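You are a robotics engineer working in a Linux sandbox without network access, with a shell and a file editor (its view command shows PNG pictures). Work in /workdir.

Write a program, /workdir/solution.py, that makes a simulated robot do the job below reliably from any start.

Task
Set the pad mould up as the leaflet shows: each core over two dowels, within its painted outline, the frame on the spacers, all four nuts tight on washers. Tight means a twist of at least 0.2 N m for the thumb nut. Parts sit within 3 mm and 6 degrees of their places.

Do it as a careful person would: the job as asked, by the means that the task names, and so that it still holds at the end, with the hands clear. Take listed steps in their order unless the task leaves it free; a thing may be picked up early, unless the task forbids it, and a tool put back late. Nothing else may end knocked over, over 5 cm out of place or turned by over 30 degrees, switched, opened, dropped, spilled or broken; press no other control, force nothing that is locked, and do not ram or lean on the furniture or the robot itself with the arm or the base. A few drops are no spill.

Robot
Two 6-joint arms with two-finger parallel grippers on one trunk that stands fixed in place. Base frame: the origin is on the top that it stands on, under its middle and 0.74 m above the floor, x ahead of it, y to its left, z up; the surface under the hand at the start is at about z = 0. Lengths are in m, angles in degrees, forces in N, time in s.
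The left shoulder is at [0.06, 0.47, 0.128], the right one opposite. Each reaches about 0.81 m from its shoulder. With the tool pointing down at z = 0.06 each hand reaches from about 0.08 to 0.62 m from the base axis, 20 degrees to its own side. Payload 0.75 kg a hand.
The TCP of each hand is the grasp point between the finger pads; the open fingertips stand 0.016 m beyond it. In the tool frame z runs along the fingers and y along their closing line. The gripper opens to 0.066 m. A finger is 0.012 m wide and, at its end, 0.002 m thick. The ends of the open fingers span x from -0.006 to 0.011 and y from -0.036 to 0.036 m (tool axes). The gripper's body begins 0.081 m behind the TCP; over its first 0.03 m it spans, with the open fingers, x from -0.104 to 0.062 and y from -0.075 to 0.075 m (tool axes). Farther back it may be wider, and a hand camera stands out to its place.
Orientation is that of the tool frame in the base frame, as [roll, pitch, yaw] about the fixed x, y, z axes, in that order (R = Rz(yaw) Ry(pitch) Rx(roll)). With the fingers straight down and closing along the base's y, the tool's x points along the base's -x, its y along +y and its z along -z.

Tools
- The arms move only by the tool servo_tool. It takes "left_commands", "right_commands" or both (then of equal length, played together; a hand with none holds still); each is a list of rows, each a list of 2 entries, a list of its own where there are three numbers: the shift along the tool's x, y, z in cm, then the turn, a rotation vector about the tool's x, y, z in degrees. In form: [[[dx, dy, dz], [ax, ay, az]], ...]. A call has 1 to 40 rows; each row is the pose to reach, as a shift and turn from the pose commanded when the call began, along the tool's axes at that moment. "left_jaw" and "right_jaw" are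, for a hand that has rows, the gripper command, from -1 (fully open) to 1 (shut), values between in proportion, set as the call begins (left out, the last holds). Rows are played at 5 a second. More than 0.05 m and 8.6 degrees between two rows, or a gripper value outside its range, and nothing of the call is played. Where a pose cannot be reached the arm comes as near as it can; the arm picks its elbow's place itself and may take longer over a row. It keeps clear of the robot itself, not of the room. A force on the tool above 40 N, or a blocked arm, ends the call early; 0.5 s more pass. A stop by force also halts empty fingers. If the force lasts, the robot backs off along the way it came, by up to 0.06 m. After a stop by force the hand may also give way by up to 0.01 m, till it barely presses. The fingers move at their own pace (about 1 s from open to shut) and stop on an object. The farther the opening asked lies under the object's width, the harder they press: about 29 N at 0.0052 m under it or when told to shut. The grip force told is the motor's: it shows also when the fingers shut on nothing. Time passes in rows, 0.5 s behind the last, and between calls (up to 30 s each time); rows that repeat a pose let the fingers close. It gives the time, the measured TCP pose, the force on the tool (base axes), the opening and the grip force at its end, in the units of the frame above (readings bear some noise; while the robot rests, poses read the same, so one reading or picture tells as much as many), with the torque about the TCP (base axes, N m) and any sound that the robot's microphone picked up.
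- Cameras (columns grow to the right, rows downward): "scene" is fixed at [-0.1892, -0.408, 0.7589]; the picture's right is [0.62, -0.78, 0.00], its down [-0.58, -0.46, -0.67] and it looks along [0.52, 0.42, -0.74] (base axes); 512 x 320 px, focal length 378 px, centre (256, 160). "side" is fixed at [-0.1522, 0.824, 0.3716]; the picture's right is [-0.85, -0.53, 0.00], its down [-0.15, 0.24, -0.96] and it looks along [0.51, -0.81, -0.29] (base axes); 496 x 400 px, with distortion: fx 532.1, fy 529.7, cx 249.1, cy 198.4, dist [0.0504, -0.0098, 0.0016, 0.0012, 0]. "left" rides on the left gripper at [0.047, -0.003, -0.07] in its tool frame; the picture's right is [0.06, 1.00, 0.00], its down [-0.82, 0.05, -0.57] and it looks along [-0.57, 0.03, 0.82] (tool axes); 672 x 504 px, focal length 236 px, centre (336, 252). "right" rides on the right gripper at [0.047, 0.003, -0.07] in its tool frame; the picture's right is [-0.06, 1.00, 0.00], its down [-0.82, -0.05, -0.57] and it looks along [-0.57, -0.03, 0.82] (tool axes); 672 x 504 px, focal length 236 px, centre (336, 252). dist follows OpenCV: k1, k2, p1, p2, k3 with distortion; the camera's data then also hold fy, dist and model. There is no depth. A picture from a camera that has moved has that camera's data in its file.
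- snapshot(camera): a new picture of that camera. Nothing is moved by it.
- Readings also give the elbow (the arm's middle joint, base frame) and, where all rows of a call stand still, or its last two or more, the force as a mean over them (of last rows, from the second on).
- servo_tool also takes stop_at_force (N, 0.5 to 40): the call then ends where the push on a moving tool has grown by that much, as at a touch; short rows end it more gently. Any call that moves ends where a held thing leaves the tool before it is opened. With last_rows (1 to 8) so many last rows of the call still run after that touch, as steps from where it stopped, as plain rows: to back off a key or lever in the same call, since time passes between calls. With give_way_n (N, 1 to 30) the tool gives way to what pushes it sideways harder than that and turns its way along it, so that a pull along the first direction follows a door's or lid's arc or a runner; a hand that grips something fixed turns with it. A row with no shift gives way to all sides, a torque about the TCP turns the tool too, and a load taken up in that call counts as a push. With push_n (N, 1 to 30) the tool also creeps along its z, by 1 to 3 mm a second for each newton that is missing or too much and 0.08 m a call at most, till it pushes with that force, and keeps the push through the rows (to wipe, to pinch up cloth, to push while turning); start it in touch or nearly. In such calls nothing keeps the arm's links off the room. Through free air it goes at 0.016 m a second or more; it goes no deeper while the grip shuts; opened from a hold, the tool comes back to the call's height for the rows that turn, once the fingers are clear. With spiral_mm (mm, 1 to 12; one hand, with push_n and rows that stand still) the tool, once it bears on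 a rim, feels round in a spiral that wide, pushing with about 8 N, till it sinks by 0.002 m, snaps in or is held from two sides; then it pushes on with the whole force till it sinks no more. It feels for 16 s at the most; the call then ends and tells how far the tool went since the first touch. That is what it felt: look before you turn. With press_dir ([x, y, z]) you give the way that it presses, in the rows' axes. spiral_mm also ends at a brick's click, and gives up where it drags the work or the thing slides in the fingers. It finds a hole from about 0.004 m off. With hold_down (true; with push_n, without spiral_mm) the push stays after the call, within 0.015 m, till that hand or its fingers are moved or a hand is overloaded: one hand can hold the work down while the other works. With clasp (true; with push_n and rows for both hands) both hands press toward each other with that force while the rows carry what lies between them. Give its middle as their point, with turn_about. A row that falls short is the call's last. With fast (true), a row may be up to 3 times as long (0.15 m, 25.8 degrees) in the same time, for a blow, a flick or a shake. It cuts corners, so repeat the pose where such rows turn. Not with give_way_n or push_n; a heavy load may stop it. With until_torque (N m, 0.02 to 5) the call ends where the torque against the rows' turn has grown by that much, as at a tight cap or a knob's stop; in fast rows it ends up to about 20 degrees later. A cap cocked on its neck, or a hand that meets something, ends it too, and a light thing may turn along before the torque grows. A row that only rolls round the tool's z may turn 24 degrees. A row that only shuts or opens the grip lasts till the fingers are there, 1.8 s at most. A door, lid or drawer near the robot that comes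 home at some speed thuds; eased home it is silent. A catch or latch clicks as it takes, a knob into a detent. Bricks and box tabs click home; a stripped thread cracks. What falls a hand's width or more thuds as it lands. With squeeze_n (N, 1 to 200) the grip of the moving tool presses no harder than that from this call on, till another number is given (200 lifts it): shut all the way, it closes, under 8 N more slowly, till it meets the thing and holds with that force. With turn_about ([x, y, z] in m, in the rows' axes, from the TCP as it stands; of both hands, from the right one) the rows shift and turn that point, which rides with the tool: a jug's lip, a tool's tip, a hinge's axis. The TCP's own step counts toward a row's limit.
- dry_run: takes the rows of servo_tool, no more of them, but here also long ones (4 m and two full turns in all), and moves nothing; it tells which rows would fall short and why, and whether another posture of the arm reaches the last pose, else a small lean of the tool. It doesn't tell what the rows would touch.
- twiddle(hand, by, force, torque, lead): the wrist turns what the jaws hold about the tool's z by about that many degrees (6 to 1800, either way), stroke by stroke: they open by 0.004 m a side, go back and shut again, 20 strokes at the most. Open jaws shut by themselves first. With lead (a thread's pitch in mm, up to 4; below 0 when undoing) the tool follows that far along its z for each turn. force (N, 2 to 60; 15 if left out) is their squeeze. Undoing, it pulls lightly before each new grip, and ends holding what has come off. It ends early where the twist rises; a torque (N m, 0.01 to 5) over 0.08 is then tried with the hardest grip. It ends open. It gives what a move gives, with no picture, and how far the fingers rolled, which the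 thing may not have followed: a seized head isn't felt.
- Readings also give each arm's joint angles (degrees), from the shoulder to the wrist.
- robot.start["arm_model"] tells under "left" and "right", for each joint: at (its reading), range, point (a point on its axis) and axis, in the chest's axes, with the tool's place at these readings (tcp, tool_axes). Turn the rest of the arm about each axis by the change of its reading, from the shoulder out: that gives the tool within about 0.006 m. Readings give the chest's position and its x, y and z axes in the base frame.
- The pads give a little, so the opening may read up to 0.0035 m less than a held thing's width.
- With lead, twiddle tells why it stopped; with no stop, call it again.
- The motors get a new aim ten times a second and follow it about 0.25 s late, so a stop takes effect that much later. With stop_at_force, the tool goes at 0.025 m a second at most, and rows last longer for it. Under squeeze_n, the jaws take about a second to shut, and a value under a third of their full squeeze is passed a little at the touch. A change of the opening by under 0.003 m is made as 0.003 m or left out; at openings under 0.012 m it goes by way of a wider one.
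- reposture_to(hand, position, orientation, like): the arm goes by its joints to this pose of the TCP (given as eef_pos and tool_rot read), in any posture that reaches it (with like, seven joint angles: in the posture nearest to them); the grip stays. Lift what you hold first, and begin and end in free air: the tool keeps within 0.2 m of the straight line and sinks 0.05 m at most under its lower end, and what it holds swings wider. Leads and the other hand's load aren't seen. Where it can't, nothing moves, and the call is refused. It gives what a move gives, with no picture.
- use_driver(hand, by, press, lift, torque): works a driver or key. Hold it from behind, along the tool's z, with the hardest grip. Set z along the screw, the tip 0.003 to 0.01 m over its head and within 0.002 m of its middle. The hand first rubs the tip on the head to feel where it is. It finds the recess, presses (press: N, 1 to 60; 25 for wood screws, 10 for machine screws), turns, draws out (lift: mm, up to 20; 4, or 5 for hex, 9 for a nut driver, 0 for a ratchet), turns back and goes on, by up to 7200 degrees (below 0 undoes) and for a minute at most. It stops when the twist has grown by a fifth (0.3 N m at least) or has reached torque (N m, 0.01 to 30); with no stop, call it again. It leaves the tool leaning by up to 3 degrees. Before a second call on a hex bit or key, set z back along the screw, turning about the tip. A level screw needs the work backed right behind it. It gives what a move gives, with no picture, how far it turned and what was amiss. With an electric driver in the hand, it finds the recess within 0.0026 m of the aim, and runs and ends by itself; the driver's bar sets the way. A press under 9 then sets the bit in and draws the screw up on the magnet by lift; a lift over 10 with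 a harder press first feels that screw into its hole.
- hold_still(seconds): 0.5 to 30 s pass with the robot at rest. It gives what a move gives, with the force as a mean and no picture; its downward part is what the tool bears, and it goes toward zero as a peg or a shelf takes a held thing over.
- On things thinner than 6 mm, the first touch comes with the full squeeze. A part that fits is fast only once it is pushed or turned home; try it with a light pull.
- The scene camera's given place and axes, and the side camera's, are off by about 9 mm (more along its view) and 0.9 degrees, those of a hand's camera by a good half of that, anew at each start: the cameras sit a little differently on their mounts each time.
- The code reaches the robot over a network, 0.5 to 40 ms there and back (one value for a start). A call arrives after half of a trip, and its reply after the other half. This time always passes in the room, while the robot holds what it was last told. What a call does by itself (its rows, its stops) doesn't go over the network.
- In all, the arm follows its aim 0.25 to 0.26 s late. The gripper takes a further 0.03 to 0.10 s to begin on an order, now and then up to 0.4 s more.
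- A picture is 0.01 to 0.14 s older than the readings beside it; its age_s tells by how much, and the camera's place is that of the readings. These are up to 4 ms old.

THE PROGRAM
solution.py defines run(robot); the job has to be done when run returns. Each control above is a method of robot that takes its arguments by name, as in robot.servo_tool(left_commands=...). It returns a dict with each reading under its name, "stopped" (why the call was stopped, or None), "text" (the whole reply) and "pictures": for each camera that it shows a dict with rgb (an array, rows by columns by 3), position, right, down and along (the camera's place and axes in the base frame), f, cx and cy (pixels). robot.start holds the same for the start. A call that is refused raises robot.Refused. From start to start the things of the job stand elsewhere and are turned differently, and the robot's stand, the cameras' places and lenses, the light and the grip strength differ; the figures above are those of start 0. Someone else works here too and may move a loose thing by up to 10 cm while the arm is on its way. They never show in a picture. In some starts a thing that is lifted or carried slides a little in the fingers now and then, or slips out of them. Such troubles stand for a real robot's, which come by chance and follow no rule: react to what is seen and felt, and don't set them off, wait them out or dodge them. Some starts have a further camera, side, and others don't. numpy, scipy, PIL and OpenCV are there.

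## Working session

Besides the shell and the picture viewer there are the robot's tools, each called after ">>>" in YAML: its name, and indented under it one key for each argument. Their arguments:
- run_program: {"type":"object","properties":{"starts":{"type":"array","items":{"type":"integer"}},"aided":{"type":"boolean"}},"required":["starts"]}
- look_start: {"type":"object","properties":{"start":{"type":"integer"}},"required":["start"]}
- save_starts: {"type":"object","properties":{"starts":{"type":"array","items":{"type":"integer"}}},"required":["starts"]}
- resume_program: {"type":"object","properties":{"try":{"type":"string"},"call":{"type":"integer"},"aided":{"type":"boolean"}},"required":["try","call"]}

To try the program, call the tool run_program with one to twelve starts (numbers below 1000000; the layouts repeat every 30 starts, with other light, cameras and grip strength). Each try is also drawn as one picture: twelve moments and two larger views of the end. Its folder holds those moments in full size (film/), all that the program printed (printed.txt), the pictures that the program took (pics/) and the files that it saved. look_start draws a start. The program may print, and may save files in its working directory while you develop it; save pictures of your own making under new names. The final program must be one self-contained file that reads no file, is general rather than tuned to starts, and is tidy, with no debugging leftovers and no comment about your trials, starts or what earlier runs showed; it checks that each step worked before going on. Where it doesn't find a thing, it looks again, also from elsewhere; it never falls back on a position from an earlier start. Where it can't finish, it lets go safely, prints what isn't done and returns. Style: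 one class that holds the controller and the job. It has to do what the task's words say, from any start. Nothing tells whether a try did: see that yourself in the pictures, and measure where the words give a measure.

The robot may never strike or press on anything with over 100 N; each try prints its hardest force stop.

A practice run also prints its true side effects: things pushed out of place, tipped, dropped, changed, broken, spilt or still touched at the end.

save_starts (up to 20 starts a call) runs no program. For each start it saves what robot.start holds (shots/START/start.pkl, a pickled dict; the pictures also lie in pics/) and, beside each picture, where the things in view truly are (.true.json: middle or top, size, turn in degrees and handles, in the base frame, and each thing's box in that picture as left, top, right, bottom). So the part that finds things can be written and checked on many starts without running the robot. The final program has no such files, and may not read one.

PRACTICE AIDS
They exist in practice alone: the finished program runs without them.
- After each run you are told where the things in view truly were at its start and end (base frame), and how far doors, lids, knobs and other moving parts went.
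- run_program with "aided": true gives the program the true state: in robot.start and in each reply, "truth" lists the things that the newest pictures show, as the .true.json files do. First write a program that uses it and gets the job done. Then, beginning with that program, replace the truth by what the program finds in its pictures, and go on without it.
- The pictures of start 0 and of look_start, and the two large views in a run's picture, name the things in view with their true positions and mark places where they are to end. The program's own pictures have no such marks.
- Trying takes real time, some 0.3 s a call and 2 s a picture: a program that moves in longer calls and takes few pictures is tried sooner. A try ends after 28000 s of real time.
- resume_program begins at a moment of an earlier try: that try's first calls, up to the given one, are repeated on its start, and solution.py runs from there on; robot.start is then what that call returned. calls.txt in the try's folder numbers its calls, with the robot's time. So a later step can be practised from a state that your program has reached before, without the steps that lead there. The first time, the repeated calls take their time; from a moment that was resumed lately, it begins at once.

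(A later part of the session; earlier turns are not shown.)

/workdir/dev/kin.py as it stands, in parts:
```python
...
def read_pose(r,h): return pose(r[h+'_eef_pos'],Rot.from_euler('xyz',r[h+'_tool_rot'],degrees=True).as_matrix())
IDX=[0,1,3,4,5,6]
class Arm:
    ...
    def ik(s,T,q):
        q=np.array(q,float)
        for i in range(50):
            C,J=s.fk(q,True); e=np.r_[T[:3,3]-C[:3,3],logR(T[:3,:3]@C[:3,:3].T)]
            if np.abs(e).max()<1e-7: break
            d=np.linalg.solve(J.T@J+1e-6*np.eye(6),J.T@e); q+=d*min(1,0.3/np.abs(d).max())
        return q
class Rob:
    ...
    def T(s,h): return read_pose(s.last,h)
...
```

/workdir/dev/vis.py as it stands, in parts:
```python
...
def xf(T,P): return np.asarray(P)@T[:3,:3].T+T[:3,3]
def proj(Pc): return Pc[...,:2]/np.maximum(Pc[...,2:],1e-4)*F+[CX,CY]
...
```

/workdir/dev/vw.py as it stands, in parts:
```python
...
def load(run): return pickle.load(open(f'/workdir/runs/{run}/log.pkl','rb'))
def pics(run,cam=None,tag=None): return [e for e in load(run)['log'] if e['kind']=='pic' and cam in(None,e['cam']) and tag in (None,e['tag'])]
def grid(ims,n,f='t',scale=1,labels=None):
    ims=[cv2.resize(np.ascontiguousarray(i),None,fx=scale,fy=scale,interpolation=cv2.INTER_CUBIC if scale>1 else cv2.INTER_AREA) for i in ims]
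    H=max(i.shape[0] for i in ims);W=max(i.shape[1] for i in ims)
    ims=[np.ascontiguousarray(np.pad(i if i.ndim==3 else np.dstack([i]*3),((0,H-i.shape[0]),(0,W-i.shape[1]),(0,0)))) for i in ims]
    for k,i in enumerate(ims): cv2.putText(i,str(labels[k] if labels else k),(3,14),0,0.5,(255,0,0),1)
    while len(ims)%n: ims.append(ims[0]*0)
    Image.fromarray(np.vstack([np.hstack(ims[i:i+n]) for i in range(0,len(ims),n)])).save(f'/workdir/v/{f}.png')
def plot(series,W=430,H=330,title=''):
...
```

```bash
cd /workdir/dev; python3 k5.py 2>&1 | tail -50
```

```text
Tr off                                           [1.73 1.53 1.55 2.51 1.85 1.4 ]
Tr off+grav                                      [1.65 1.46 1.53 2.12 1.77 1.34]
Tr off+toolrot                                   [1.38 1.39 1.51 2.47 1.43 1.36]
Tr off+tooltr                                    [1.58 1.45 1.55 2.51 1.71 1.32]
Tr off+wtr                                       [1.72 1.52 1.49 2.48 1.84 1.4 ]
Tr off+stand                                     [1.61 1.5  1.42 2.49 1.77 1.38]
Tr off+lash                                      [1.69 1.49 1.53 2.44 1.83 1.37]
Tr off+soft                                      [1.69 1.48 1.5  1.94 1.81 1.38]
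Tr off+scale                                     [1.66 1.44 1.59 2.35 1.78 1.32]
Tr off+sin                                       [1.64 1.41 1.57 2.   1.77 1.25]
Tr off+grav+toolrot+tooltr                       [1.29 1.29 1.5  2.07 1.36 1.24]
Tr off+grav+toolrot+tooltr+wtr+stand             [1.28 1.21 1.2  1.9  1.33 1.09]
Tr off+grav+toolrot+tooltr+wtr+stand+lash        [1.27 1.18 1.18 1.87 1.32 1.04]
Tr off+grav+toolrot+tooltr+wtr+stand+sin         [1.24 1.17 1.17 1.64 1.31 1.  ]
Tc off                                           [1.98 1.63 1.68 2.5  2.09 1.42]
Tc off+grav                                      [1.9  1.57 1.63 2.15 2.01 1.32]
Tc off+toolrot                                   [1.5  1.35 1.58 2.42 1.57 1.37]
Tc off+tooltr                                    [1.69 1.55 1.52 2.48 1.85 1.27]
Tc off+wtr                                       [1.97 1.62 1.63 2.47 2.09 1.42]
Tc off+stand                                     [1.84 1.58 1.6  2.45 1.97 1.37]
Tc off+lash                                      [1.89 1.58 1.66 2.44 2.04 1.32]
Tc off+soft                                      [1.92 1.59 1.62 1.98 2.04 1.36]
Tc off+scale                                     [1.88 1.55 1.66 2.29 2.02 1.29]
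Tc off+sin                                       [1.83 1.5  1.63 2.02 1.99 1.24]
Tc off+grav+toolrot+tooltr                       [1.29 1.27 1.44 2.12 1.38 1.22]
Tc off+grav+toolrot+tooltr+wtr+stand             [1.29 1.13 1.17 1.92 1.36 1.08]
Tc off+grav+toolrot+tooltr+wtr+stand+lash        [1.28 1.11 1.16 1.9  1.35 1.04]
Tc off+grav+toolrot+tooltr+wtr+stand+sin         [1.26 1.09 1.13 1.7  1.33 0.98]
005_start7 left off [ 0.27 -0.01  0.05  0.66 -1.23  0.07] g [ 0.01 -0.37 -0.09 -0.48] tr [ 0.21 -0.09 -0.07] tt [ 0.1  -0.18  0.85] b [-0.59  1.15  0.69] 0.37 
      res [0.61 0.33 0.73 0.16 0.1  0.1 ] vis [0.38 0.24 0.32 0.08 0.11 0.05]
005_start7 right off [ 0.46  0.7  -0.11 -1.69  0.01  0.63] g [-0.52 -0.23 -0.69 -0.82] tr [-0.18  0.03  0.63] tt [-0.05  0.08  0.48] b [0.18 0.59 2.01] -0.05 
      res [0.47 0.43 0.98 0.18 0.09 0.09] vis [0.41 0.24 0.37 0.08 0.12 0.05]
005_start12 left off [ 1.01  0.76 -0.14 -5.08  1.9  -0.83] g [-0.77 -0.02  0.16 -0.82] tr [0.09 0.05 0.84] tt [-0.59  0.27  0.1 ] b [ 1.82 -3.56  0.23] -0.22 
      res [0.79 0.76 1.2  0.19 0.22 0.08] vis [0.35 0.38 0.42 0.13 0.09 0.06]
005_start12 right off [ 1.31 -0.27  3.39 -1.24 -2.34 -0.24] g [  1.19 -12.02   1.06  -0.26] tr [ 0.01 -0.1  -0.23] tt [0.66 0.33 0.64] b [-0.31 -0.87 -1.21] -0.26 
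      res [0.48 0.47 0.96 0.18 0.13 0.09] vis [0.45 0.3  0.47 0.11 0.09 0.07]
005_start15 left off [ 0.32 -0.16 -0.07  0.41 -1.36  1.39] g [ 0.15  0.92 -0.48 -0.86] tr [ 0.23 -0.15 -1.39] tt [0.23 0.12 0.29] b [-0.87  1.29  0.46] 0.67 
      res [0.93 0.49 0.92 0.19 0.17 0.11] vis [0.41 0.25 0.35 0.08 0.13 0.05]
005_start15 right off [ 0.5   0.63 -0.03 -1.76  0.35 -0.91] g [-0.44 -0.67 -0.02 -0.03] tr [-0.06 -0.07 -0.91] tt [-0.07  0.24  1.12] b [0.19 0.4  1.9 ] 0.22 
      res [0.66 0.57 1.06 0.16 0.13 0.09] vis [0.62 0.34 0.52 0.1  0.14 0.06]
004_start0 left off [ 2.09  0.62  2.02 -4.74 -1.21 -0.7 ] g [-0.03 -7.94 -5.12  3.3 ] tr [0.14 0.03 0.7 ] tt [-0.13 -0.06  0.15] b [ 0.24 -0.6   0.47] 1.22 
      res [0.39 0.32 0.22 0.07 0.05 0.06] vis [0.1  0.16 0.08 0.09 0.05 0.03]
004_start0 right off [-0.59  0.15 -1.12  1.24  0.28 -0.95] g [-0.79  3.71  1.83  1.3 ] tr [-0.21  0.05 -0.95] tt [-0.01 -0.16  0.37] b [-0.14 -0.39 -0.37] 0.61 
      res [0.4  0.39 0.59 0.14 0.11 0.08] vis [0.35 0.25 0.32 0.09 0.09 0.07]
004_start4 left off [ 0.6  -0.61 -0.17 -0.03 -1.92  0.41] g [0.45 2.3  1.8  1.57] tr [ 0.19 -0.06 -0.41] tt [ 0.   -0.02 -0.2 ] b [-0.45  0.42 -0.25] 1.06 
      res [0.29 0.2  0.13 0.04 0.07 0.04] vis [0.18 0.12 0.1  0.06 0.1  0.03]
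004_start4 right off [-0.46  0.33 -0.01  0.14  0.82  0.  ] g [-0.41  0.58  2.3   0.68] tr [-0.28  0.04  0.  ] tt [-0.05 -0.28 -1.59] b [0.16 0.21 1.21] 0.65 
      res [0.63 0.24 0.73 0.14 0.14 0.11] vis [0.35 0.18 0.32 0.07 0.1  0.05]
```

```bash
cd /workdir/dev; cat ../runs/007_start0/printed.txt | head -20; ls ../runs/007_start0/film; python3 - <<'E'
from kin import *; from vw import *
L=load('007_start0')
for e in L['log']:
    if e['kind']=='move' and e['h']=='right':
        r=e['r']; print(np.round(e['cmd'][:3,3],3), r['right_eef_pos'], r['right_tool_rot'], r['right_joint angles'], r['right_elbow'], r['right_wrist_force'], r['stopped'])
fs=set()
for s in range(30):
    st=pickle.load(open(f'../shots/{s}/start.pkl','rb'))
    fs.add(tuple((c,round(p['f'],1),p['cx'],p['cy'],p['rgb'].shape,'dist' in p) for c,p in sorted(st['pictures'].items()) if c in('left','right')))
print(fs)
E
```

```text
STOPPED stopped in row 7 (right hand): the arm was blocked (upper arm on something outside); the commanded pose is now the measured one
00_0s.png
01_6s.png
02_19s.png
03_25s.png
04_31s.png
05_36s.png
06_46s.png
07_52s.png
08_58s.png
09_64s.png
10_75s.png
11_76s.png
[ 0.3  -0.2   0.25] [0.2996, -0.2027, 0.2491] [-179.8, -0.5, -90.7] [48.4, 0.2, 0.0, 85.8, -0.5, 94.3, -41.0] [0.1001, -0.4251, 0.4277] [-6.2, -5.9, -5.6] None
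[ 0.3  -0.13  0.2 ] [0.2992, -0.1289, 0.2015] [-178.9, 49.8, -88.8] [38.3, -7.0, 0.0, 117.0, 53.3, 48.2, -81.9] [0.078, -0.4559, 0.433] [2.4, 2.8, 2.8] None
[ 0.3  -0.2   0.25] [0.2992, -0.2024, 0.2494] [-179.8, -0.3, -89.9] [48.4, 0.1, 0.0, 85.8, -0.4, 94.2, -41.8] [0.1, -0.425, 0.4278] [-5.3, -8.3, -4.8] None
[ 0.25 -0.15  0.2 ] [0.2511, -0.1508, 0.2025] [-179.3, 0.1, -89.8] [59.4, 2.3, 0.0, 92.2, -0.6, 85.2, -30.8] [0.0958, -0.409, 0.4247] [-0.5, -0.2, 3.6] None
[ 0.26 -0.1   0.06] [0.2638, -0.1005, 0.0623] [-179.3, 0.0, -90.0] [61.4, 18.5, 0.0, 97.6, -0.7, 63.7, -28.3] [0.1321, -0.3369, 0.3938] [1.3, -0.8, 3.1] None
[ 0.16 -0.18  0.05] [0.1634, -0.1807, 0.046] [-179.4, -0.7, -89.9] [70.8, 1.9, 0.0, 125.0, -1.0, 53.7, -18.8] [0.083, -0.4048, 0.4259] [3.6, 7.9, -1.8] None
[ 0.19 -0.26  0.05] [0.1916, -0.2587, 0.0498] [-179.5, 19.7, -89.7] [47.8, -17.7, 0.0, 148.0, 21.7, 36.6, -58.4] [0.0369, -0.4959, 0.4322] [4.7, 5.9, 0.3] None
[ 0.23 -0.3   0.05] [0.214, -0.2827, 0.0462] [-177.7, 22.8, -126.1] [51.8, -22.7, 0.0, 153.9, -3.4, 26.0, 1.1] [0.0221, -0.5179, 0.428] [4.9, 2.9, -4.1] stopped in row 7 (right hand): the arm was blocked (upper arm on something outside); the commanded pose is now the measured one
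[ 0.29 -0.2   0.06] [0.1714, -0.178, 0.0433] [-177.3, 22.5, -125.9] [76.0, -6.7, 0.0, 139.9, -22.9, 28.7, 40.8] [0.0659, -0.446, 0.4331] [-0.5, -6.4, 0.9] None
[ 0.42 -0.2   0.06] [0.2457, -0.0738, 0.0274] [-177.4, 12.6, -126.4] [67.4, 18.4, 0.0, 106.5, -8.0, 43.8, 19.4] [0.1182, -0.3298, 0.3938] [-4.9, -7.9, 0.7] None
{(('left', 236.2, 336.0, 252.0, (504, 672, 3), False), ('right', 236.2, 336.0, 252.0, (504, 672, 3), False))}
```

View /workdir/runs/007_start0/film.png

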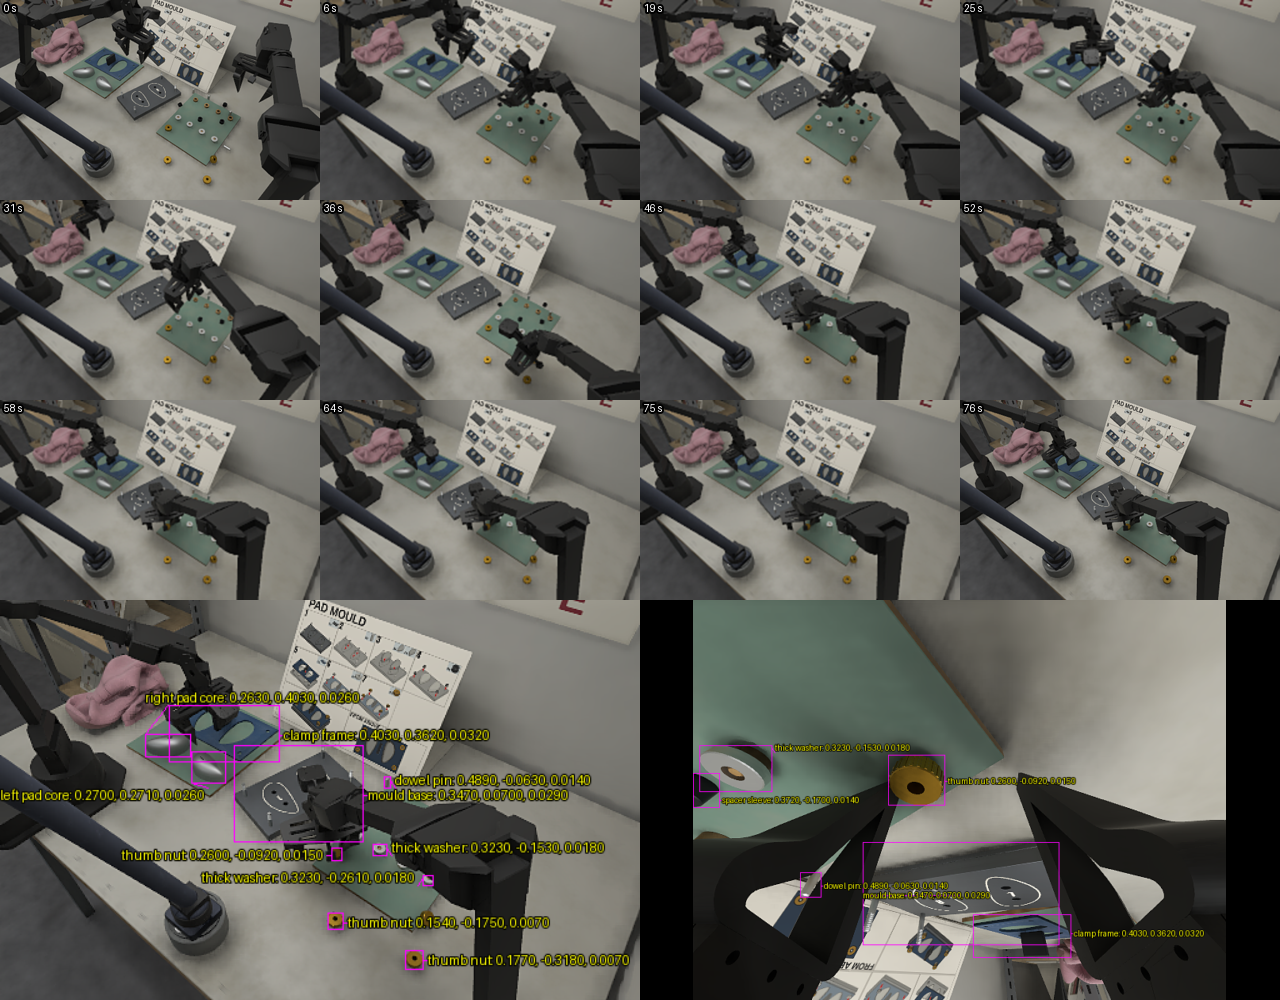

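```bash
cd /workdir/dev; python3 - <<'E'
from kin import *; from vw import *
np.set_printoptions(precision=2,suppress=True,linewidth=170)
L=load('007_start0'); a=Arm(L['start'],'left')
E=[e for e in L['log'] if e['kind']=='move' and e['h']=='left'][-47:]
for e in E:
    r=e['r']; T=read_pose(r,'left'); q=a.ik(T,np.radians(r['left_joint angles'])[IDX]); qc=a.ik(e['cmd'],q)
    print(e.get('tag'),r['time_s'],e['cmd'][2,3].round(5),(T[:3,3]-[.3,.3,.1])*1000,np.degrees(qc-q),r['left_wrist_force'])
print(E[-1]['r']['text'])
E
```

```text
None 42.9 0.12 [ 2.  -2.8 22.7] [ 0.13  0.14  0.4  -0.55  0.3   0.83] [1.6, -0.8, 4.5]
None 43.6 0.12 [ 2.  -2.7 22.5] [ 0.14  0.14  0.36 -0.56  0.34  0.85] [1.5, -1.1, 4.4]
None 44.3 0.118 [ 1.9 -2.9 21.4] [ 0.1   0.2   0.48 -0.56  0.16  0.81] [1.1, -0.8, 3.6]
None 45.0 0.116 [ 2.  -2.9 18.7] [ 0.11  0.14  0.41 -0.56  0.3   0.82] [1.2, -0.9, 4.2]
None 45.7 0.114 [ 2.3 -3.1 17.5] [ 0.11  0.14  0.57 -0.56  0.13  0.83] [0.8, -1.7, 4.3]
None 46.4 0.112 [ 2.8 -3.5 14.8] [ 0.1  -0.03  0.61 -0.56  0.26  0.83] [1.3, -2.0, 4.7]
None 47.1 0.11 [ 2.5 -3.1 13.3] [ 0.13  0.1   0.57 -0.56  0.16  0.86] [1.1, -0.8, 4.6]
None 47.9 0.108 [ 2.8 -3.3 11.1] [ 0.17 -0.03  0.67 -0.63  0.11  0.93] [2.1, -0.1, 3.9]
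None 48.6 0.106 [ 2.1 -3.1  8.9] [ 0.13  0.09  0.51 -0.63  0.16  0.89] [0.2, -0.6, 4.2]
None 49.3 0.104 [ 2.4 -3.5  6.9] [ 0.06  0.06  0.55 -0.57  0.24  0.8 ] [0.5, -0.9, 4.2]
None 50.0 0.102 [ 2.5 -3.3  4.5] [ 0.1   0.03  0.49 -0.57  0.32  0.85] [0.6, -0.9, 5.4]
st2e-05 50.7 0.10198 [ 2.4 -3.3  4.3] [ 0.13 -0.02  0.51 -0.63  0.27  0.9 ] [1.8, -0.6, 4.6]
st2e-05 51.4 0.10196 [ 2.3 -3.2  4.2] [ 0.14 -0.    0.47 -0.63  0.29  0.91] [1.4, -1.1, 3.4]
st2e-05 52.1 0.10194 [ 2.2 -3.2  4. ] [ 0.12 -0.    0.43 -0.63  0.33  0.9 ] [0.6, -0.9, 3.8]
st2e-05 52.8 0.10192 [ 2.2 -3.2  3.9] [ 0.12 -0.01  0.42 -0.63  0.34  0.9 ] [2.5, -1.0, 2.7]
st2e-05 53.5 0.1019 [ 2.1 -3.1  3.8] [ 0.13  0.01  0.39 -0.63  0.36  0.9 ] [1.0, -1.5, 2.7]
st2e-05 54.3 0.10188 [ 2.  -3.1  3.7] [ 0.12  0.02  0.36 -0.63  0.38  0.89] [0.8, -1.3, 2.5]
st2e-05 55.0 0.10186 [ 1.9 -3.1  3.6] [ 0.09 -0.06  0.43 -0.61  0.25  0.85] [1.3, -0.2, 3.1]
st2e-05 55.7 0.10184 [ 1.8 -3.   3.5] [ 0.09 -0.04  0.4  -0.61  0.27  0.86] [1.2, 0.6, 2.2]
st2e-05 56.4 0.10182 [ 1.8 -3.   3.5] [ 0.09 -0.04  0.4  -0.61  0.26  0.86] [1.1, -1.1, 2.6]
st2e-05 57.1 0.1018 [ 1.7 -2.9  3.4] [ 0.1  -0.02  0.36 -0.61  0.28  0.86] [0.2, -0.7, 2.4]
st2e-05 57.8 0.10178 [ 1.6 -2.9  3.2] [ 0.09 -0.03  0.32 -0.61  0.32  0.85] [0.9, -0.3, 1.6]
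st2e-05 58.5 0.10176 [ 1.6 -2.9  3.1] [ 0.09 -0.03  0.32 -0.61  0.34  0.85] [0.6, 0.4, 1.5]
st0.0002 59.2 0.10156 [ 1.5 -2.8  3.1] [ 0.09  0.01  0.31 -0.61  0.3   0.86] [0.8, -0.1, 2.8]
st0.0002 60.0 0.10136 [ 1.5 -2.8  3. ] [ 0.13 -0.03  0.38 -0.67  0.19  0.92] [0.4, -0.4, 1.6]
st0.0002 60.7 0.10116 [ 1.4 -2.8  2.9] [ 0.12 -0.01  0.37 -0.67  0.17  0.91] [1.0, 0.1, 2.2]
st0.0002 61.4 0.10096 [ 1.6 -3.   2.9] [ 0.07  0.01  0.4  -0.61  0.21  0.84] [-0.2, -0.2, 2.8]
st0.0002 62.1 0.10076 [ 1.6 -2.9  2.8] [ 0.09  0.03  0.4  -0.61  0.19  0.85] [-0.7, -0.7, 3.5]
st0.0002 62.8 0.10056 [ 1.5 -2.9  2.7] [ 0.08  0.05  0.39 -0.61  0.17  0.84] [-0.5, -0.9, 2.9]
st0.0002 63.5 0.10036 [ 1.5 -2.7  2.7] [ 0.11  0.09  0.39 -0.61  0.13  0.87] [-0.5, 0.1, 3.4]
st0.0002 64.2 0.10016 [ 1.6 -2.8  2.6] [ 0.1   0.08  0.43 -0.61  0.11  0.87] [-0.3, 0.0, 2.9]
st0.0002 64.9 0.09996 [ 1.6 -2.8  2.5] [ 0.1   0.09  0.44 -0.61  0.09  0.87] [-0.8, 0.0, 2.6]
st0.0002 65.6 0.09976 [ 2.1 -3.3  1.7] [ 0.1  -0.01  0.41 -0.64  0.35  0.88] [1.1, -1.6, 3.4]
st0.0002 66.3 0.09956 [ 2.1 -3.2  1.6] [ 0.11  0.01  0.41 -0.64  0.33  0.89] [0.5, -0.6, 4.1]
st0.0002 67.1 0.09936 [ 2.  -3.2  1.5] [ 0.14 -0.01  0.47 -0.7   0.22  0.95] [-0.4, -1.0, 2.6]
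st0.001 67.8 0.09836 [ 2.3 -3.4  1.3] [ 0.1   0.05  0.57 -0.64  0.14  0.88] [1.5, -1.3, 4.6]
st0.001 68.5 0.09736 [ 2.6 -3.8  0.4] [ 0.09  0.06  0.58 -0.67  0.26  0.89] [1.1, -1.7, 4.0]
st0.001 69.2 0.09636 [ 2.5 -3.7  0.2] [ 0.1   0.16  0.64 -0.67  0.1   0.89] [-0.1, -1.0, 4.7]
st0.001 69.9 0.09536 [ 2.9 -3.9 -0.7] [ 0.11  0.09  0.74 -0.67  0.07  0.91] [1.3, -0.8, 3.3]
st0.001 70.6 0.09436 [ 2.9 -3.5 -2.3] [ 0.17  0.08  0.62 -0.67  0.2   0.98] [1.1, -0.9, 3.0]
st0.001 71.3 0.09336 [ 2.8 -3.5 -2.6] [ 0.16  0.16  0.68 -0.67  0.05  0.97] [0.8, -0.4, 3.7]
st0.001 72.0 0.09236 [ 2.2 -3.6 -4.9] [ 0.06  0.03  0.55 -0.64  0.18  0.86] [1.1, -1.5, 4.0]
st0.001 72.8 0.09136 [ 2.1 -3.5 -5.3] [ 0.07  0.12  0.58 -0.64  0.06  0.86] [2.3, -1.1, 4.1]
st0.001 73.5 0.09036 [ 2.  -3.3 -6.2] [ 0.09  0.16  0.55 -0.65  0.04  0.89] [2.5, -0.3, 3.9]
st0.001 74.2 0.08936 [ 2.1 -3.2 -7.5] [ 0.11  0.13  0.52 -0.65  0.1   0.92] [1.2, 0.2, 4.0]
st0.001 74.9 0.08836 [ 2.1 -3.5 -8.8] [ 0.05 -0.01  0.62 -0.62  0.01  0.84] [-1.0, -0.7, 4.5]
st0.001 75.6 0.08736 [ 2.9 -3.9 -9.8] [ 0.09 -0.08  0.7  -0.65  0.14  0.9 ] [1.3, -0.2, 4.0]
time_s: 75.6
left_eef_pos: [0.3029, 0.2961, 0.0902]
left_tool_rot: [179.7, 0.9, 89.5]
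left_wrist_force: [1.3, -0.2, 4.0]
left_ft_torque: [0.11, 0.1, 0.02]
left_width: 0.066
left_finger_force: 0.1
left_joint angles: [35.2, -5.2, 0.0, 123.5, 0.6, 61.0, -55.6]
left_elbow: [0.086, 0.452, 0.4319]
right_eef_pos: [0.2472, -0.0724, 0.0275]
right_tool_rot: [-177.4, 12.7, -126.6]
right_wrist_force: [-1.2, -0.6, 1.0]
right_ft_torque: [0.02, -0.05, -0.03]
right_width: 0.066
right_finger_force: 0.2
right_joint angles: [67.3, 18.6, 0.0, 106.1, -7.9, 43.9, 19.2]
right_elbow: [0.1191, -0.329, 0.3928]
left joints allow a turn about the tool's z of: [120.0, -230.0]
chest position: [-0.0001, 0.0, 0.128]
chest axes: [[1.0, 0.0, 0.0], [0.0, 1.0, 0.0], [0.0, 0.0, 1.0]]
hardest press of base, trunk or arm so far: 47 N
stops so far: 1
```

```bash
cd /workdir/dev; python3 - <<'E'
from kin import *; from vw import *
ims=[];lab=[]
for s in range(30):
    st=pickle.load(open(f'../shots/{s}/start.pkl','rb'))
    if 'side' in st['pictures']: ims.append(st['pictures']['side']['rgb']); lab.append(s)
print(lab)
grid(ims[:12],4,labels=lab,scale=0.9)
L=load('007_start0')
for e in L['log']:
    if e['kind']=='move' and e['h']=='right': print([l for l in e['r']['text'].split('\n') if 'hardest' in l or 'sound' in l or 'heard' in l])
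E
```

```text
[0, 1, 2, 3, 4, 5, 6, 7, 8, 9, 10, 11, 12, 13, 14, 15, 16, 17, 18, 19, 20, 21, 22, 23, 24, 25, 26, 27, 28, 29]
[]
[]
[]
[]
[]
[]
[]
['hardest press of base, trunk or arm so far: 47 N']
['hardest press of base, trunk or arm so far: 47 N']
['hardest press of base, trunk or arm so far: 47 N']
```

View /workdir/v/t.png

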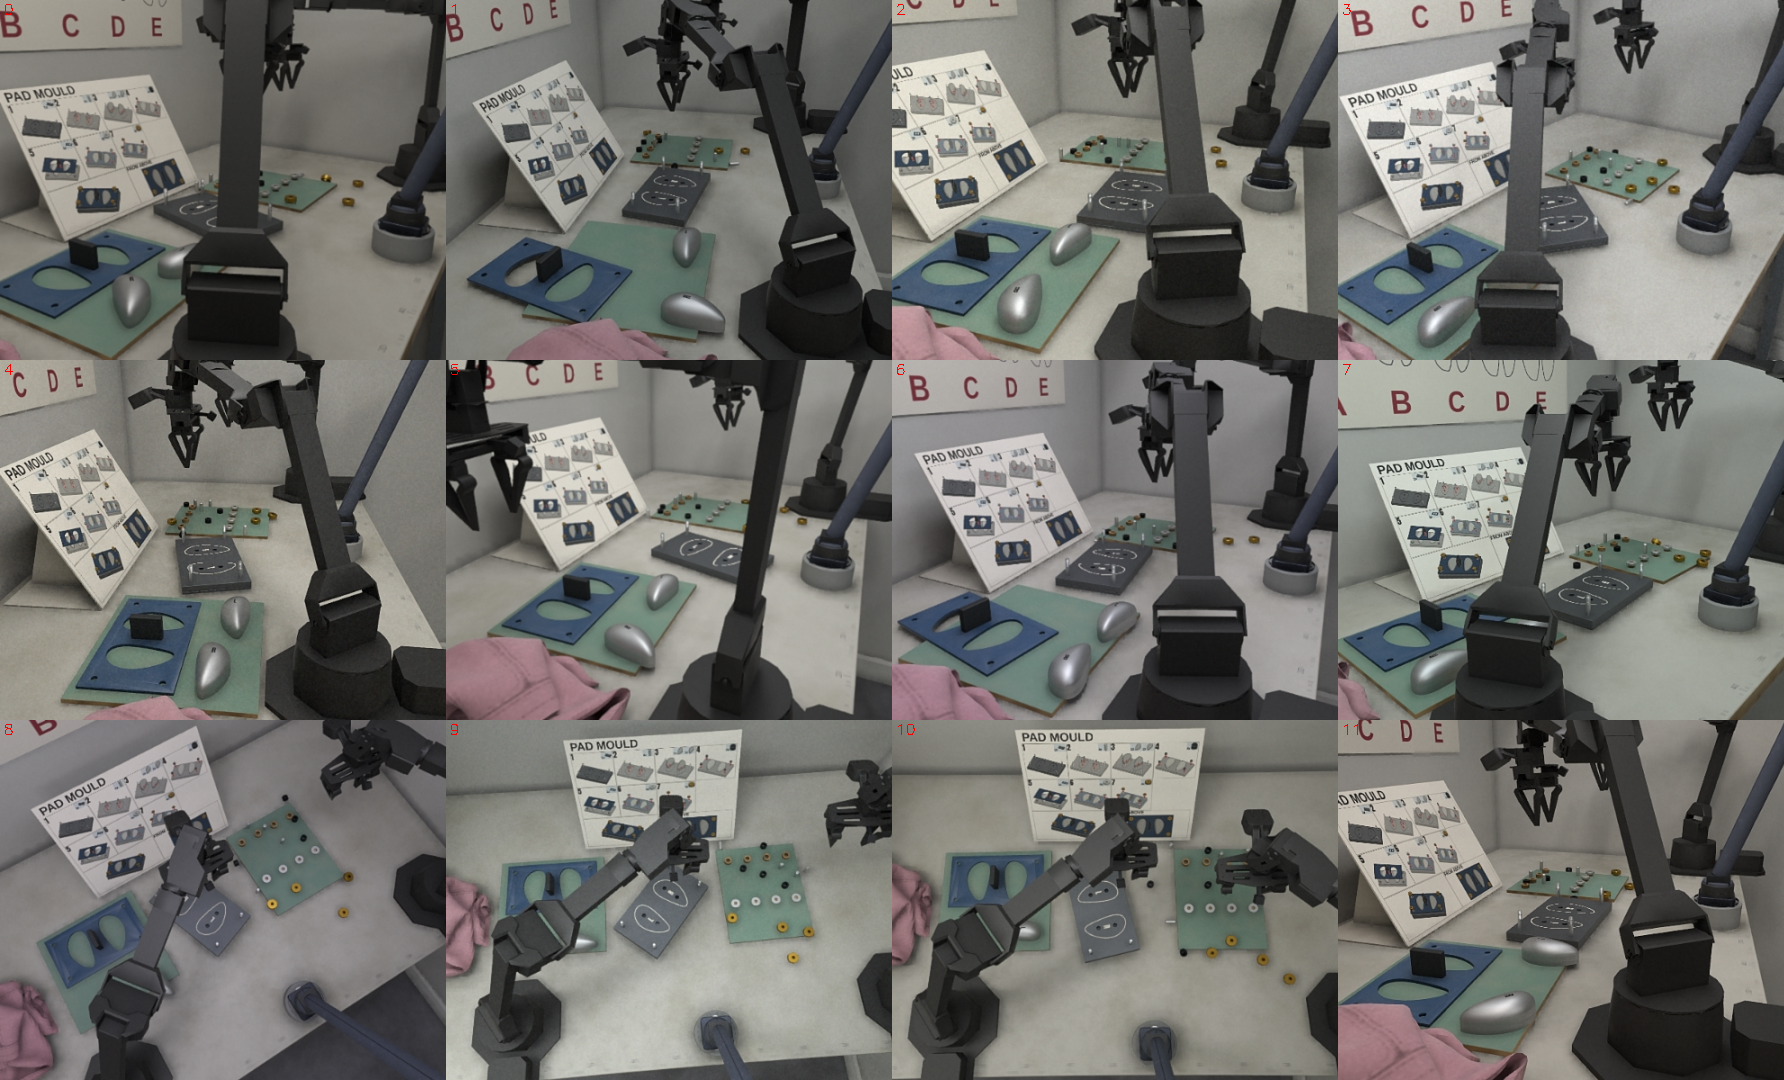

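```bash
cd /workdir/dev; cat > geo.py <<'E'
import numpy as np
from scipy.spatial.transform import Rotation
RAD = np.pi / 180
UP = np.array([0., 0., 1.])

def turn(v):
    v = np.asarray(v, float)
    a = np.linalg.norm(v, axis=-1)[..., None, None]
    K = np.cross(np.eye(3), v[..., None, :])
    return np.eye(3) + np.sinc(a / np.pi) * K + 0.5 * np.sinc(a / (2 * np.pi)) ** 2 * K @ K
def about(axis, angle):
    return turn(np.asarray(angle, float)[..., None] * np.eye(3)[axis])
def pose(p, R=np.eye(3)):
    p = np.asarray(p, float)
    T = np.zeros(np.broadcast_shapes(p.shape[:-1], R.shape[:-2]) + (4, 4))
    T[..., :3, :3], T[..., :3, 3], T[..., 3, 3] = R, p, 1
    return T
inv=np.linalg.inv
UPPER=np.array([.0596,0,.3]); FORE=.3; HAND=.1997
def forward(q,S):
    q=np.asarray(q,float)
    R=about(2,q[...,0]); elbow=S+R@about(1,q[...,1])@UPPER
    R=R@about(1,q[...,1]+q[...,2]); wrist=elbow+FORE*R[...,2]
    R=R@about(2,q[...,3])@about(1,q[...,4])@about(2,q[...,5])
    return pose(wrist+HAND*R[...,2],R)
def backward(T,S):
    w=T[...,:3,3]-HAND*T[...,:3,2]-S
    a,kink=np.linalg.norm(UPPER),np.arctan2(UPPER[0],UPPER[2])
    bend=np.arccos(np.clip(((w**2).sum(-1)-a*a-FORE**2)/(2*a*FORE),-1,1))
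    q0=np.arctan2(w[...,1],w[...,0])
    q1=np.arctan2(np.hypot(w[...,0],w[...,1]),w[...,2])-np.arctan2(FORE*np.sin(bend),a+FORE*np.cos(bend))-kink
    W=np.swapaxes(about(2,q0)@about(1,q1+bend+kink),-1,-2)@T[...,:3,:3]
    return np.stack([q0,q1,bend+kink,np.arctan2(W[...,1,2],W[...,0,2]),np.arccos(np.clip(W[...,2,2],-1,1)),np.arctan2(W[...,2,1],-W[...,2,0])],-1)
def jacobian(q,S):
    T=forward(q+np.r_[np.zeros((1,6)),1e-6*np.eye(6)],S)
    return np.c_[T[1:,:3,3]-T[0,:3,3],Rotation.from_matrix(T[1:,:3,:3]@T[0,:3,:3].T).as_rotvec()].T/1e-6
E
cat > l1.py <<'E'
from geo import *; from vw import *; from kin import read_pose
np.set_printoptions(precision=2,suppress=True,linewidth=170)
ims=[]
for run,h in (('005_start7','left'),('005_start12','right'),('005_start15','left'),('004_start0','right'),('005_start12','left')):
    L=load(run); S=np.array([.06,.47 if h=='left' else -.47,.128]); X=[]
    for e in L['log']:
        if e['kind']=='move' and e['h']==h and not e['r']['stopped']:
            r=e['r']; q=backward(read_pose(r,h),S); qc=backward(e['cmd'],S)
            tau=jacobian(q,S).T@np.r_[r[h+'_wrist_force'],r[h+'_ft_torque']]
            X.append(np.r_[q,qc,tau])
    X=np.array(X); lag=(X[:,6:12]-X[:,:6])/RAD; d=np.diff(X[:,:6],axis=0,prepend=X[:1,:6])/RAD
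    print(run,h,len(X))
    for j in range(6):
        k=np.polyfit(lag[:,j],X[:,12+j],1); p=lag[d[:,j]>2,j]; m=lag[d[:,j]<-2,j]
        print('  ',j,'K Nm/rad %.1f off %.2f res %.2f'%(-k[0]/RAD,k[1],np.std(np.polyval(k,lag[:,j])-X[:,12+j])),'  lag+ %.2f %.2f lag- %.2f %.2f'%(np.median(p),p.std(),np.median(m),m.std()))
    if len(ims)<12:
      for j in (0,1,2,4): ims.append(plot([(np.clip(d[:,j],-8,8),lag[:,j],'p')],title=f'{run} {h} j{j} lag vs step'))
grid(ims,4)
E
python3 l1.py
```

```text
005_start7 left 129
   0 K Nm/rad 35.6 off -0.05 res 0.38   lag+ 0.02 0.32 lag- -0.47 0.17
   1 K Nm/rad -28.2 off 0.16 res 0.58   lag+ 0.92 0.20 lag- -0.07 0.27
   2 K Nm/rad 302.2 off -2.74 res 1.33   lag+ -0.15 0.28 lag- -1.08 0.22
   3 K Nm/rad 15.3 off 0.06 res 0.25   lag+ 0.41 0.31 lag- 0.31 0.33
   4 K Nm/rad -137.2 off -0.91 res 1.76   lag+ 0.43 0.14 lag- 0.27 0.21
   5 K Nm/rad 9.4 off -0.02 res 0.09   lag+ -0.00 0.42 lag- -0.48 0.27
005_start12 right 50
   0 K Nm/rad -2.6 off 0.10 res 0.48   lag+ 0.15 0.66 lag- -0.35 2.36
   1 K Nm/rad -2.2 off 0.65 res 1.06   lag+ -2.62 4.38 lag- -2.43 1.17
   2 K Nm/rad -1.6 off 0.30 res 3.26   lag+ 3.34 2.19 lag- 4.63 8.15
   3 K Nm/rad 0.6 off 0.05 res 0.21   lag+ 0.96 1.77 lag- 0.73 1.23
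   4 K Nm/rad 6.3 off 0.07 res 2.38   lag+ -4.42 4.37 lag- -2.38 1.89
   5 K Nm/rad 0.2 off 0.03 res 0.09   lag+ 1.67 3.12 lag- 0.47 4.92
005_start15 left 150
   0 K Nm/rad -2.2 off 0.03 res 0.37   lag+ -0.34 1.14 lag- -0.61 0.81
   1 K Nm/rad -2.4 off 0.28 res 0.72   lag+ -1.60 1.89 lag- -1.30 1.89
   2 K Nm/rad 12.5 off 0.08 res 3.08   lag+ 1.72 2.34 lag- 1.77 2.82
   3 K Nm/rad 2.3 off -0.01 res 0.24   lag+ 0.03 1.13 lag- -0.41 0.92
   4 K Nm/rad 1.7 off -0.18 res 1.92   lag+ -2.69 1.88 lag- -0.63 1.76
   5 K Nm/rad 0.0 off 0.00 res 0.10   lag+ -3.08 2.83 lag- -4.49 2.63
004_start0 right 18
   0 K Nm/rad 53.4 off -0.14 res 0.17   lag+ 0.05 0.07 lag- -0.42 0.00
   1 K Nm/rad 8.2 off 0.06 res 0.76   lag+ 0.26 0.50 lag- -1.16 0.00
   2 K Nm/rad 49.2 off 0.45 res 1.97   lag+ 0.37 0.27 lag- -0.46 0.66
   3 K Nm/rad 9.5 off -0.00 res 0.11   lag+ nan nan lag- nan nan
   4 K Nm/rad 122.6 off 0.14 res 1.24   lag+ 0.25 0.00 lag- -0.20 0.13
   5 K Nm/rad 13.3 off -0.03 res 0.06   lag+ 0.18 0.11 lag- -0.49 0.20
005_start12 left 142
   0 K Nm/rad 0.9 off -0.02 res 0.42   lag+ -0.21 2.48 lag- -0.67 2.10
   1 K Nm/rad 1.7 off 0.24 res 0.75   lag+ -9.31 5.24 lag- -6.72 4.30
   2 K Nm/rad -4.2 off -0.19 res 3.05   lag+ 8.55 5.76 lag- 13.43 7.98
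   3 K Nm/rad -0.4 off 0.04 res 0.27   lag+ -4.26 3.45 lag- -5.49 3.39
   4 K Nm/rad 4.1 off -0.30 res 1.86   lag+ -9.47 5.09 lag- -5.99 4.23
   5 K Nm/rad 0.0 off -0.00 res 0.13   lag+ -10.22 6.15 lag- -13.90 6.44
numpy/_core/fromnumeric.py:3860: RuntimeWarning: Mean of empty slice.
  return _methods._mean(a, axis=axis, dtype=dtype,
numpy/_core/_methods.py:144: RuntimeWarning: invalid value encountered in scalar divide
  ret = ret.dtype.type(ret / rcount)
numpy/_core/_methods.py:222: RuntimeWarning: Degrees of freedom <= 0 for slice
  ret = _var(a, axis=axis, dtype=dtype, out=out, ddof=ddof,
numpy/_core/_methods.py:180: RuntimeWarning: invalid value encountered in divide
  arrmean = um.true_divide(arrmean, div, out=arrmean,
numpy/_core/_methods.py:214: RuntimeWarning: invalid value encountered in scalar divide
  ret = ret.dtype.type(ret / rcount)
```

View /workdir/v/t.png

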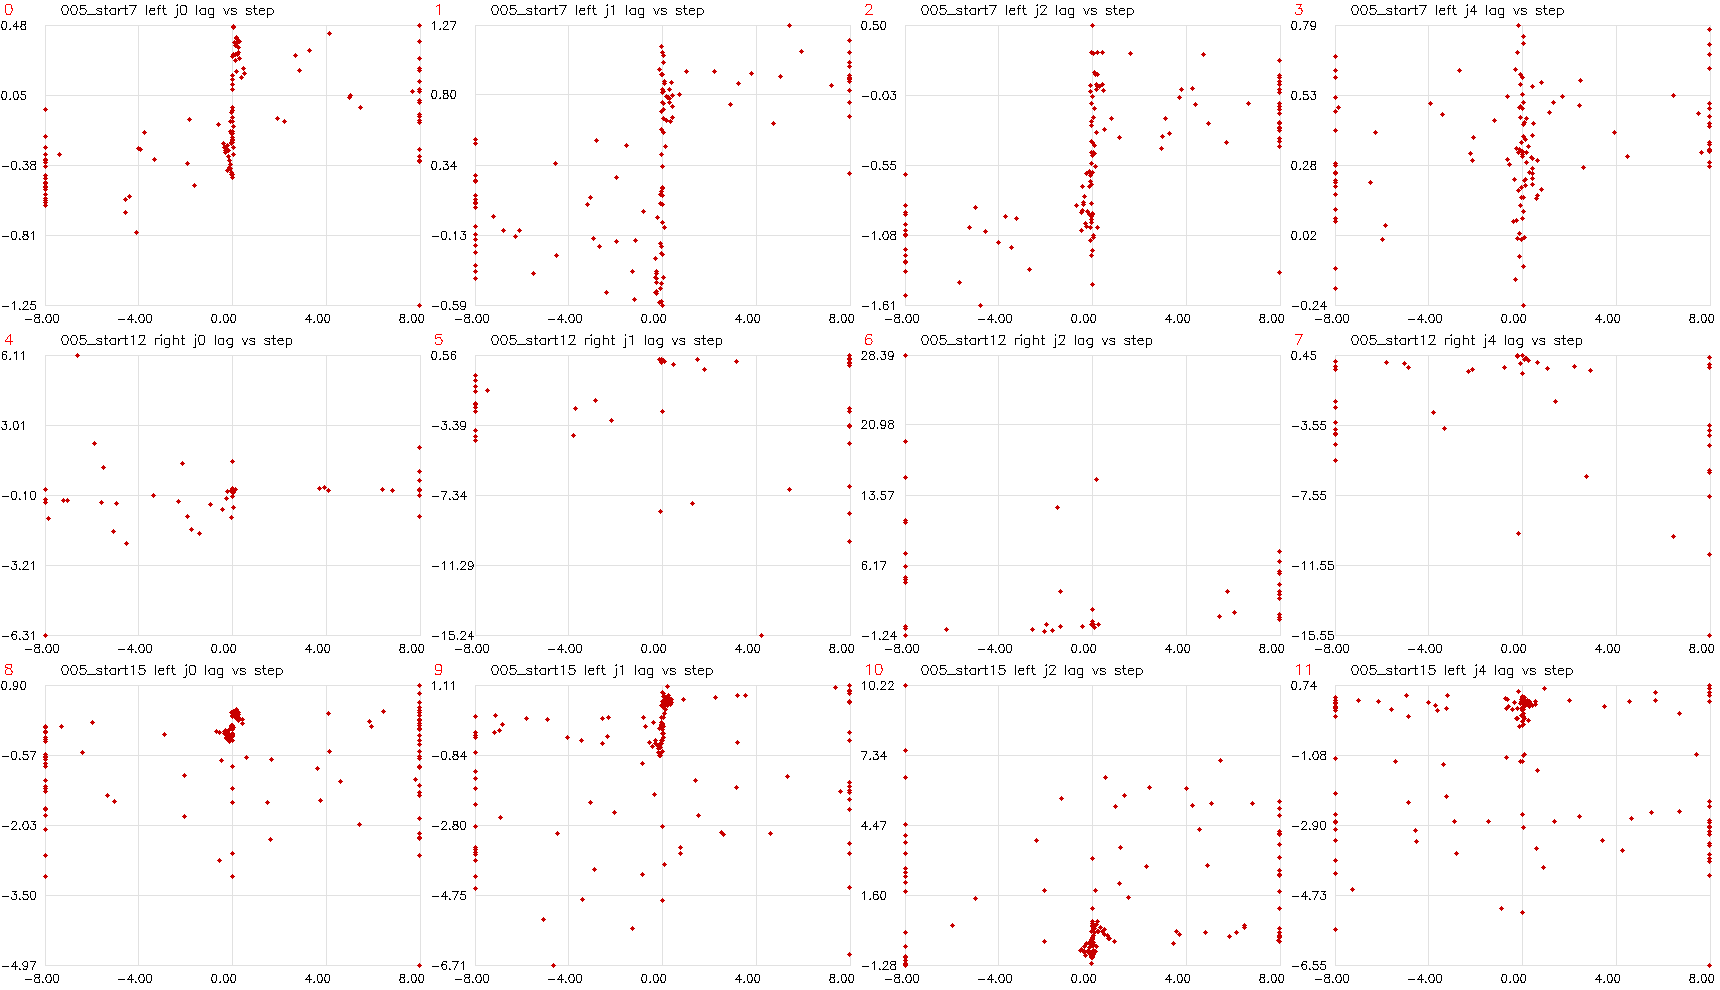

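```bash
cd /workdir/dev; ls ../runs/006_start15/pics | head -8; head -12 ../runs/006_start15/calls.txt | cut -c1-200; python3 - <<'E'
import pickle,numpy as np
O=pickle.load(open('base_2.2_0.0006.pkl','rb'))[0]; O[:,1]+=0.00008
print(np.round(O[::4,:2]*1000,2).tolist())
from kin import *
st=pickle.load(open('../shots/0/start.pkl','rb')); print(st['arm_model']['left']); print({k:(v if k!='rgb' else v.shape) for k,v in st['pictures']['left'].items()})
from vw import *
from vis import *
L,X=pickle.load(open('fing.pkl','rb')); print(L*1000)
X=X[0][2]; im=st['pictures']['left']['rgb']
# finger silhouette polygon check
def P(w,s): return (np.array([[-.035,.009,-.075],[-.0008,-.0003,.016],[.0083,-.0003,.016],[.0083,.001,.016],[.0151,.016,-.018],[.018,.06,-.035],[.018,.09,-.05],[-.035,.09,-.1]])+[0,w/2,0])*[1,s,1]
im=im.copy()
for s in(-1,1):
    uv=proj(xf(inv(X),P(.066,s))); print(uv); cv2.polylines(im,[uv.astype(np.int32)],False,(255,0,0))
P7=pics('005_start7','left','jaw'); e=P7[6]; im2=e['pic']['rgb'].copy(); X=[x for s,h,x in pickle.load(open('fing.pkl','rb'))[1] if s==7 and h=='left'][0]
for s in(-1,1):
    uv=proj(xf(inv(X),P(e['r']['left_width'],s))); cv2.polylines(im2,[uv.astype(np.int32)],False,(255,0,0))
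g=lambda i:(255*(i/255)**.6).astype(np.uint8)
H=pics('007_start0','right','hand')
grid([g(im),g(im2)]+[g(e['pic']['rgb']) for e in H[:4]],3)
E
```

```text
000_left.json
000_left.png
000_right.json
000_right.png
000_scene.json
000_scene.png
000_side.json
000_side.png
1 1.4 s servo_tool
2 3.7 s servo_tool
3 4.5 s servo_tool
4 5.2 s servo_tool
5 6.0 s servo_tool
6 6.7 s servo_tool
7 7.4 s servo_tool
8 8.2 s servo_tool
9 8.9 s servo_tool
10 9.7 s servo_tool
11 10.4 s servo_tool
12 11.2 s servo_tool
[[-40.87, 51.59], [-51.47, 49.23], [-60.55, 43.46], [-67.71, 35.41], [-72.59, 25.85], [-75.11, 15.46], [-75.42, 4.79], [-73.87, -5.65], [-70.77, -15.81], [-66.44, -25.45], [-61.08, -34.43], [-54.75, -42.61], [-46.31, -49.89], [-37.21, -50.58], [-31.47, -42.2], [-28.58, -32.06], [-26.39, -21.92], [-24.43, -11.4], [-22.73, -0.97], [-21.38, 9.61], [-20.7, 20.09], [-21.22, 30.64], [-24.04, 40.77], [-30.74, 48.72]]
{'at': [61.0, 22.15, 0.0, 51.25, 0.09, 107.98, 60.63], 'range': [[-175.0, 175.0], [-104.0, 70.0], [0.0, 0.0], [2.0, 178.0], [-175.0, 175.0], [-105.0, 126.0], [-175.0, 175.0]], 'point': [[0.06, 0.47, -0.048], [0.06, 0.47, 0.0], [0.06, 0.47, 0.0], [0.1416, 0.3228, 0.2554], [0.2345, 0.1552, 0.3125], [0.281, 0.0714, 0.3411], [0.2796, 0.0735, 0.2364]], 'axis': [[0.0, 0.0, -1.0], [0.8746, 0.4848, 0.0], [0.0, 0.0, 0.0], [0.8746, 0.4848, 0.0], [-0.4647, 0.8382, -0.2856], [0.8748, 0.4844, -0.0016], [0.0131, -0.0204, 0.9997]], 'slides': [False, False, False, False, False, False, False], 'tcp': [0.2785, 0.0754, 0.1414], 'tool_axes': [[-0.9999, 0.006, 0.0124], [0.0063, 0.9998, 0.0203], [-0.0123, 0.0204, -0.9997]]}
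{'position': array([0.231 , 0.0713, 0.3398]), 'right': array([-0.0538,  0.9983,  0.0208]), 'down': array([0.824 , 0.0326, 0.5656]), 'along': array([ 0.564 ,  0.0475, -0.8245]), 'f': 236.2, 'cx': 336.0, 'cy': 252.0, 'age_s': 0.022, 'rgb': (504, 672, 3)}
[[[ 8.34244000e+00  9.79137439e-01  1.59999999e+01]
  [ 1.51353964e+01  1.60307522e+01 -1.80000000e+01]]

 [[ 2.70469115e-08  2.33363246e-05  1.48201267e+01]
  [ 8.00000003e+00  2.84756939e-05  1.47741287e+01]]

 [[-2.48869773e+01  6.51388414e+00 -5.00000001e+01]
  [-7.62145898e-01 -2.59977686e-01  1.60000001e+01]]]
[[   61.17194915   702.23493398]
 [  264.92294852   211.92774485]
 [  262.16126077   188.51102349]
 [  258.47278765   188.26340691]
 [  141.76132231   208.79298559]
 [ -247.77634073   220.35871258]
 [ -918.57830615   275.03966436]
 [-2148.13850937  1779.0861577 ]]
[[ 626.90512557  709.81343171]
 [ 436.34774511  223.02140971]
 [ 444.13629738  200.72747048]
 [ 447.68370777  200.96561716]
 [ 577.9088623   236.80129934]
 [ 928.55241326  291.64757011]
 [1423.18395643  396.26847228]
 [2016.21916566 1451.55401452]]
```

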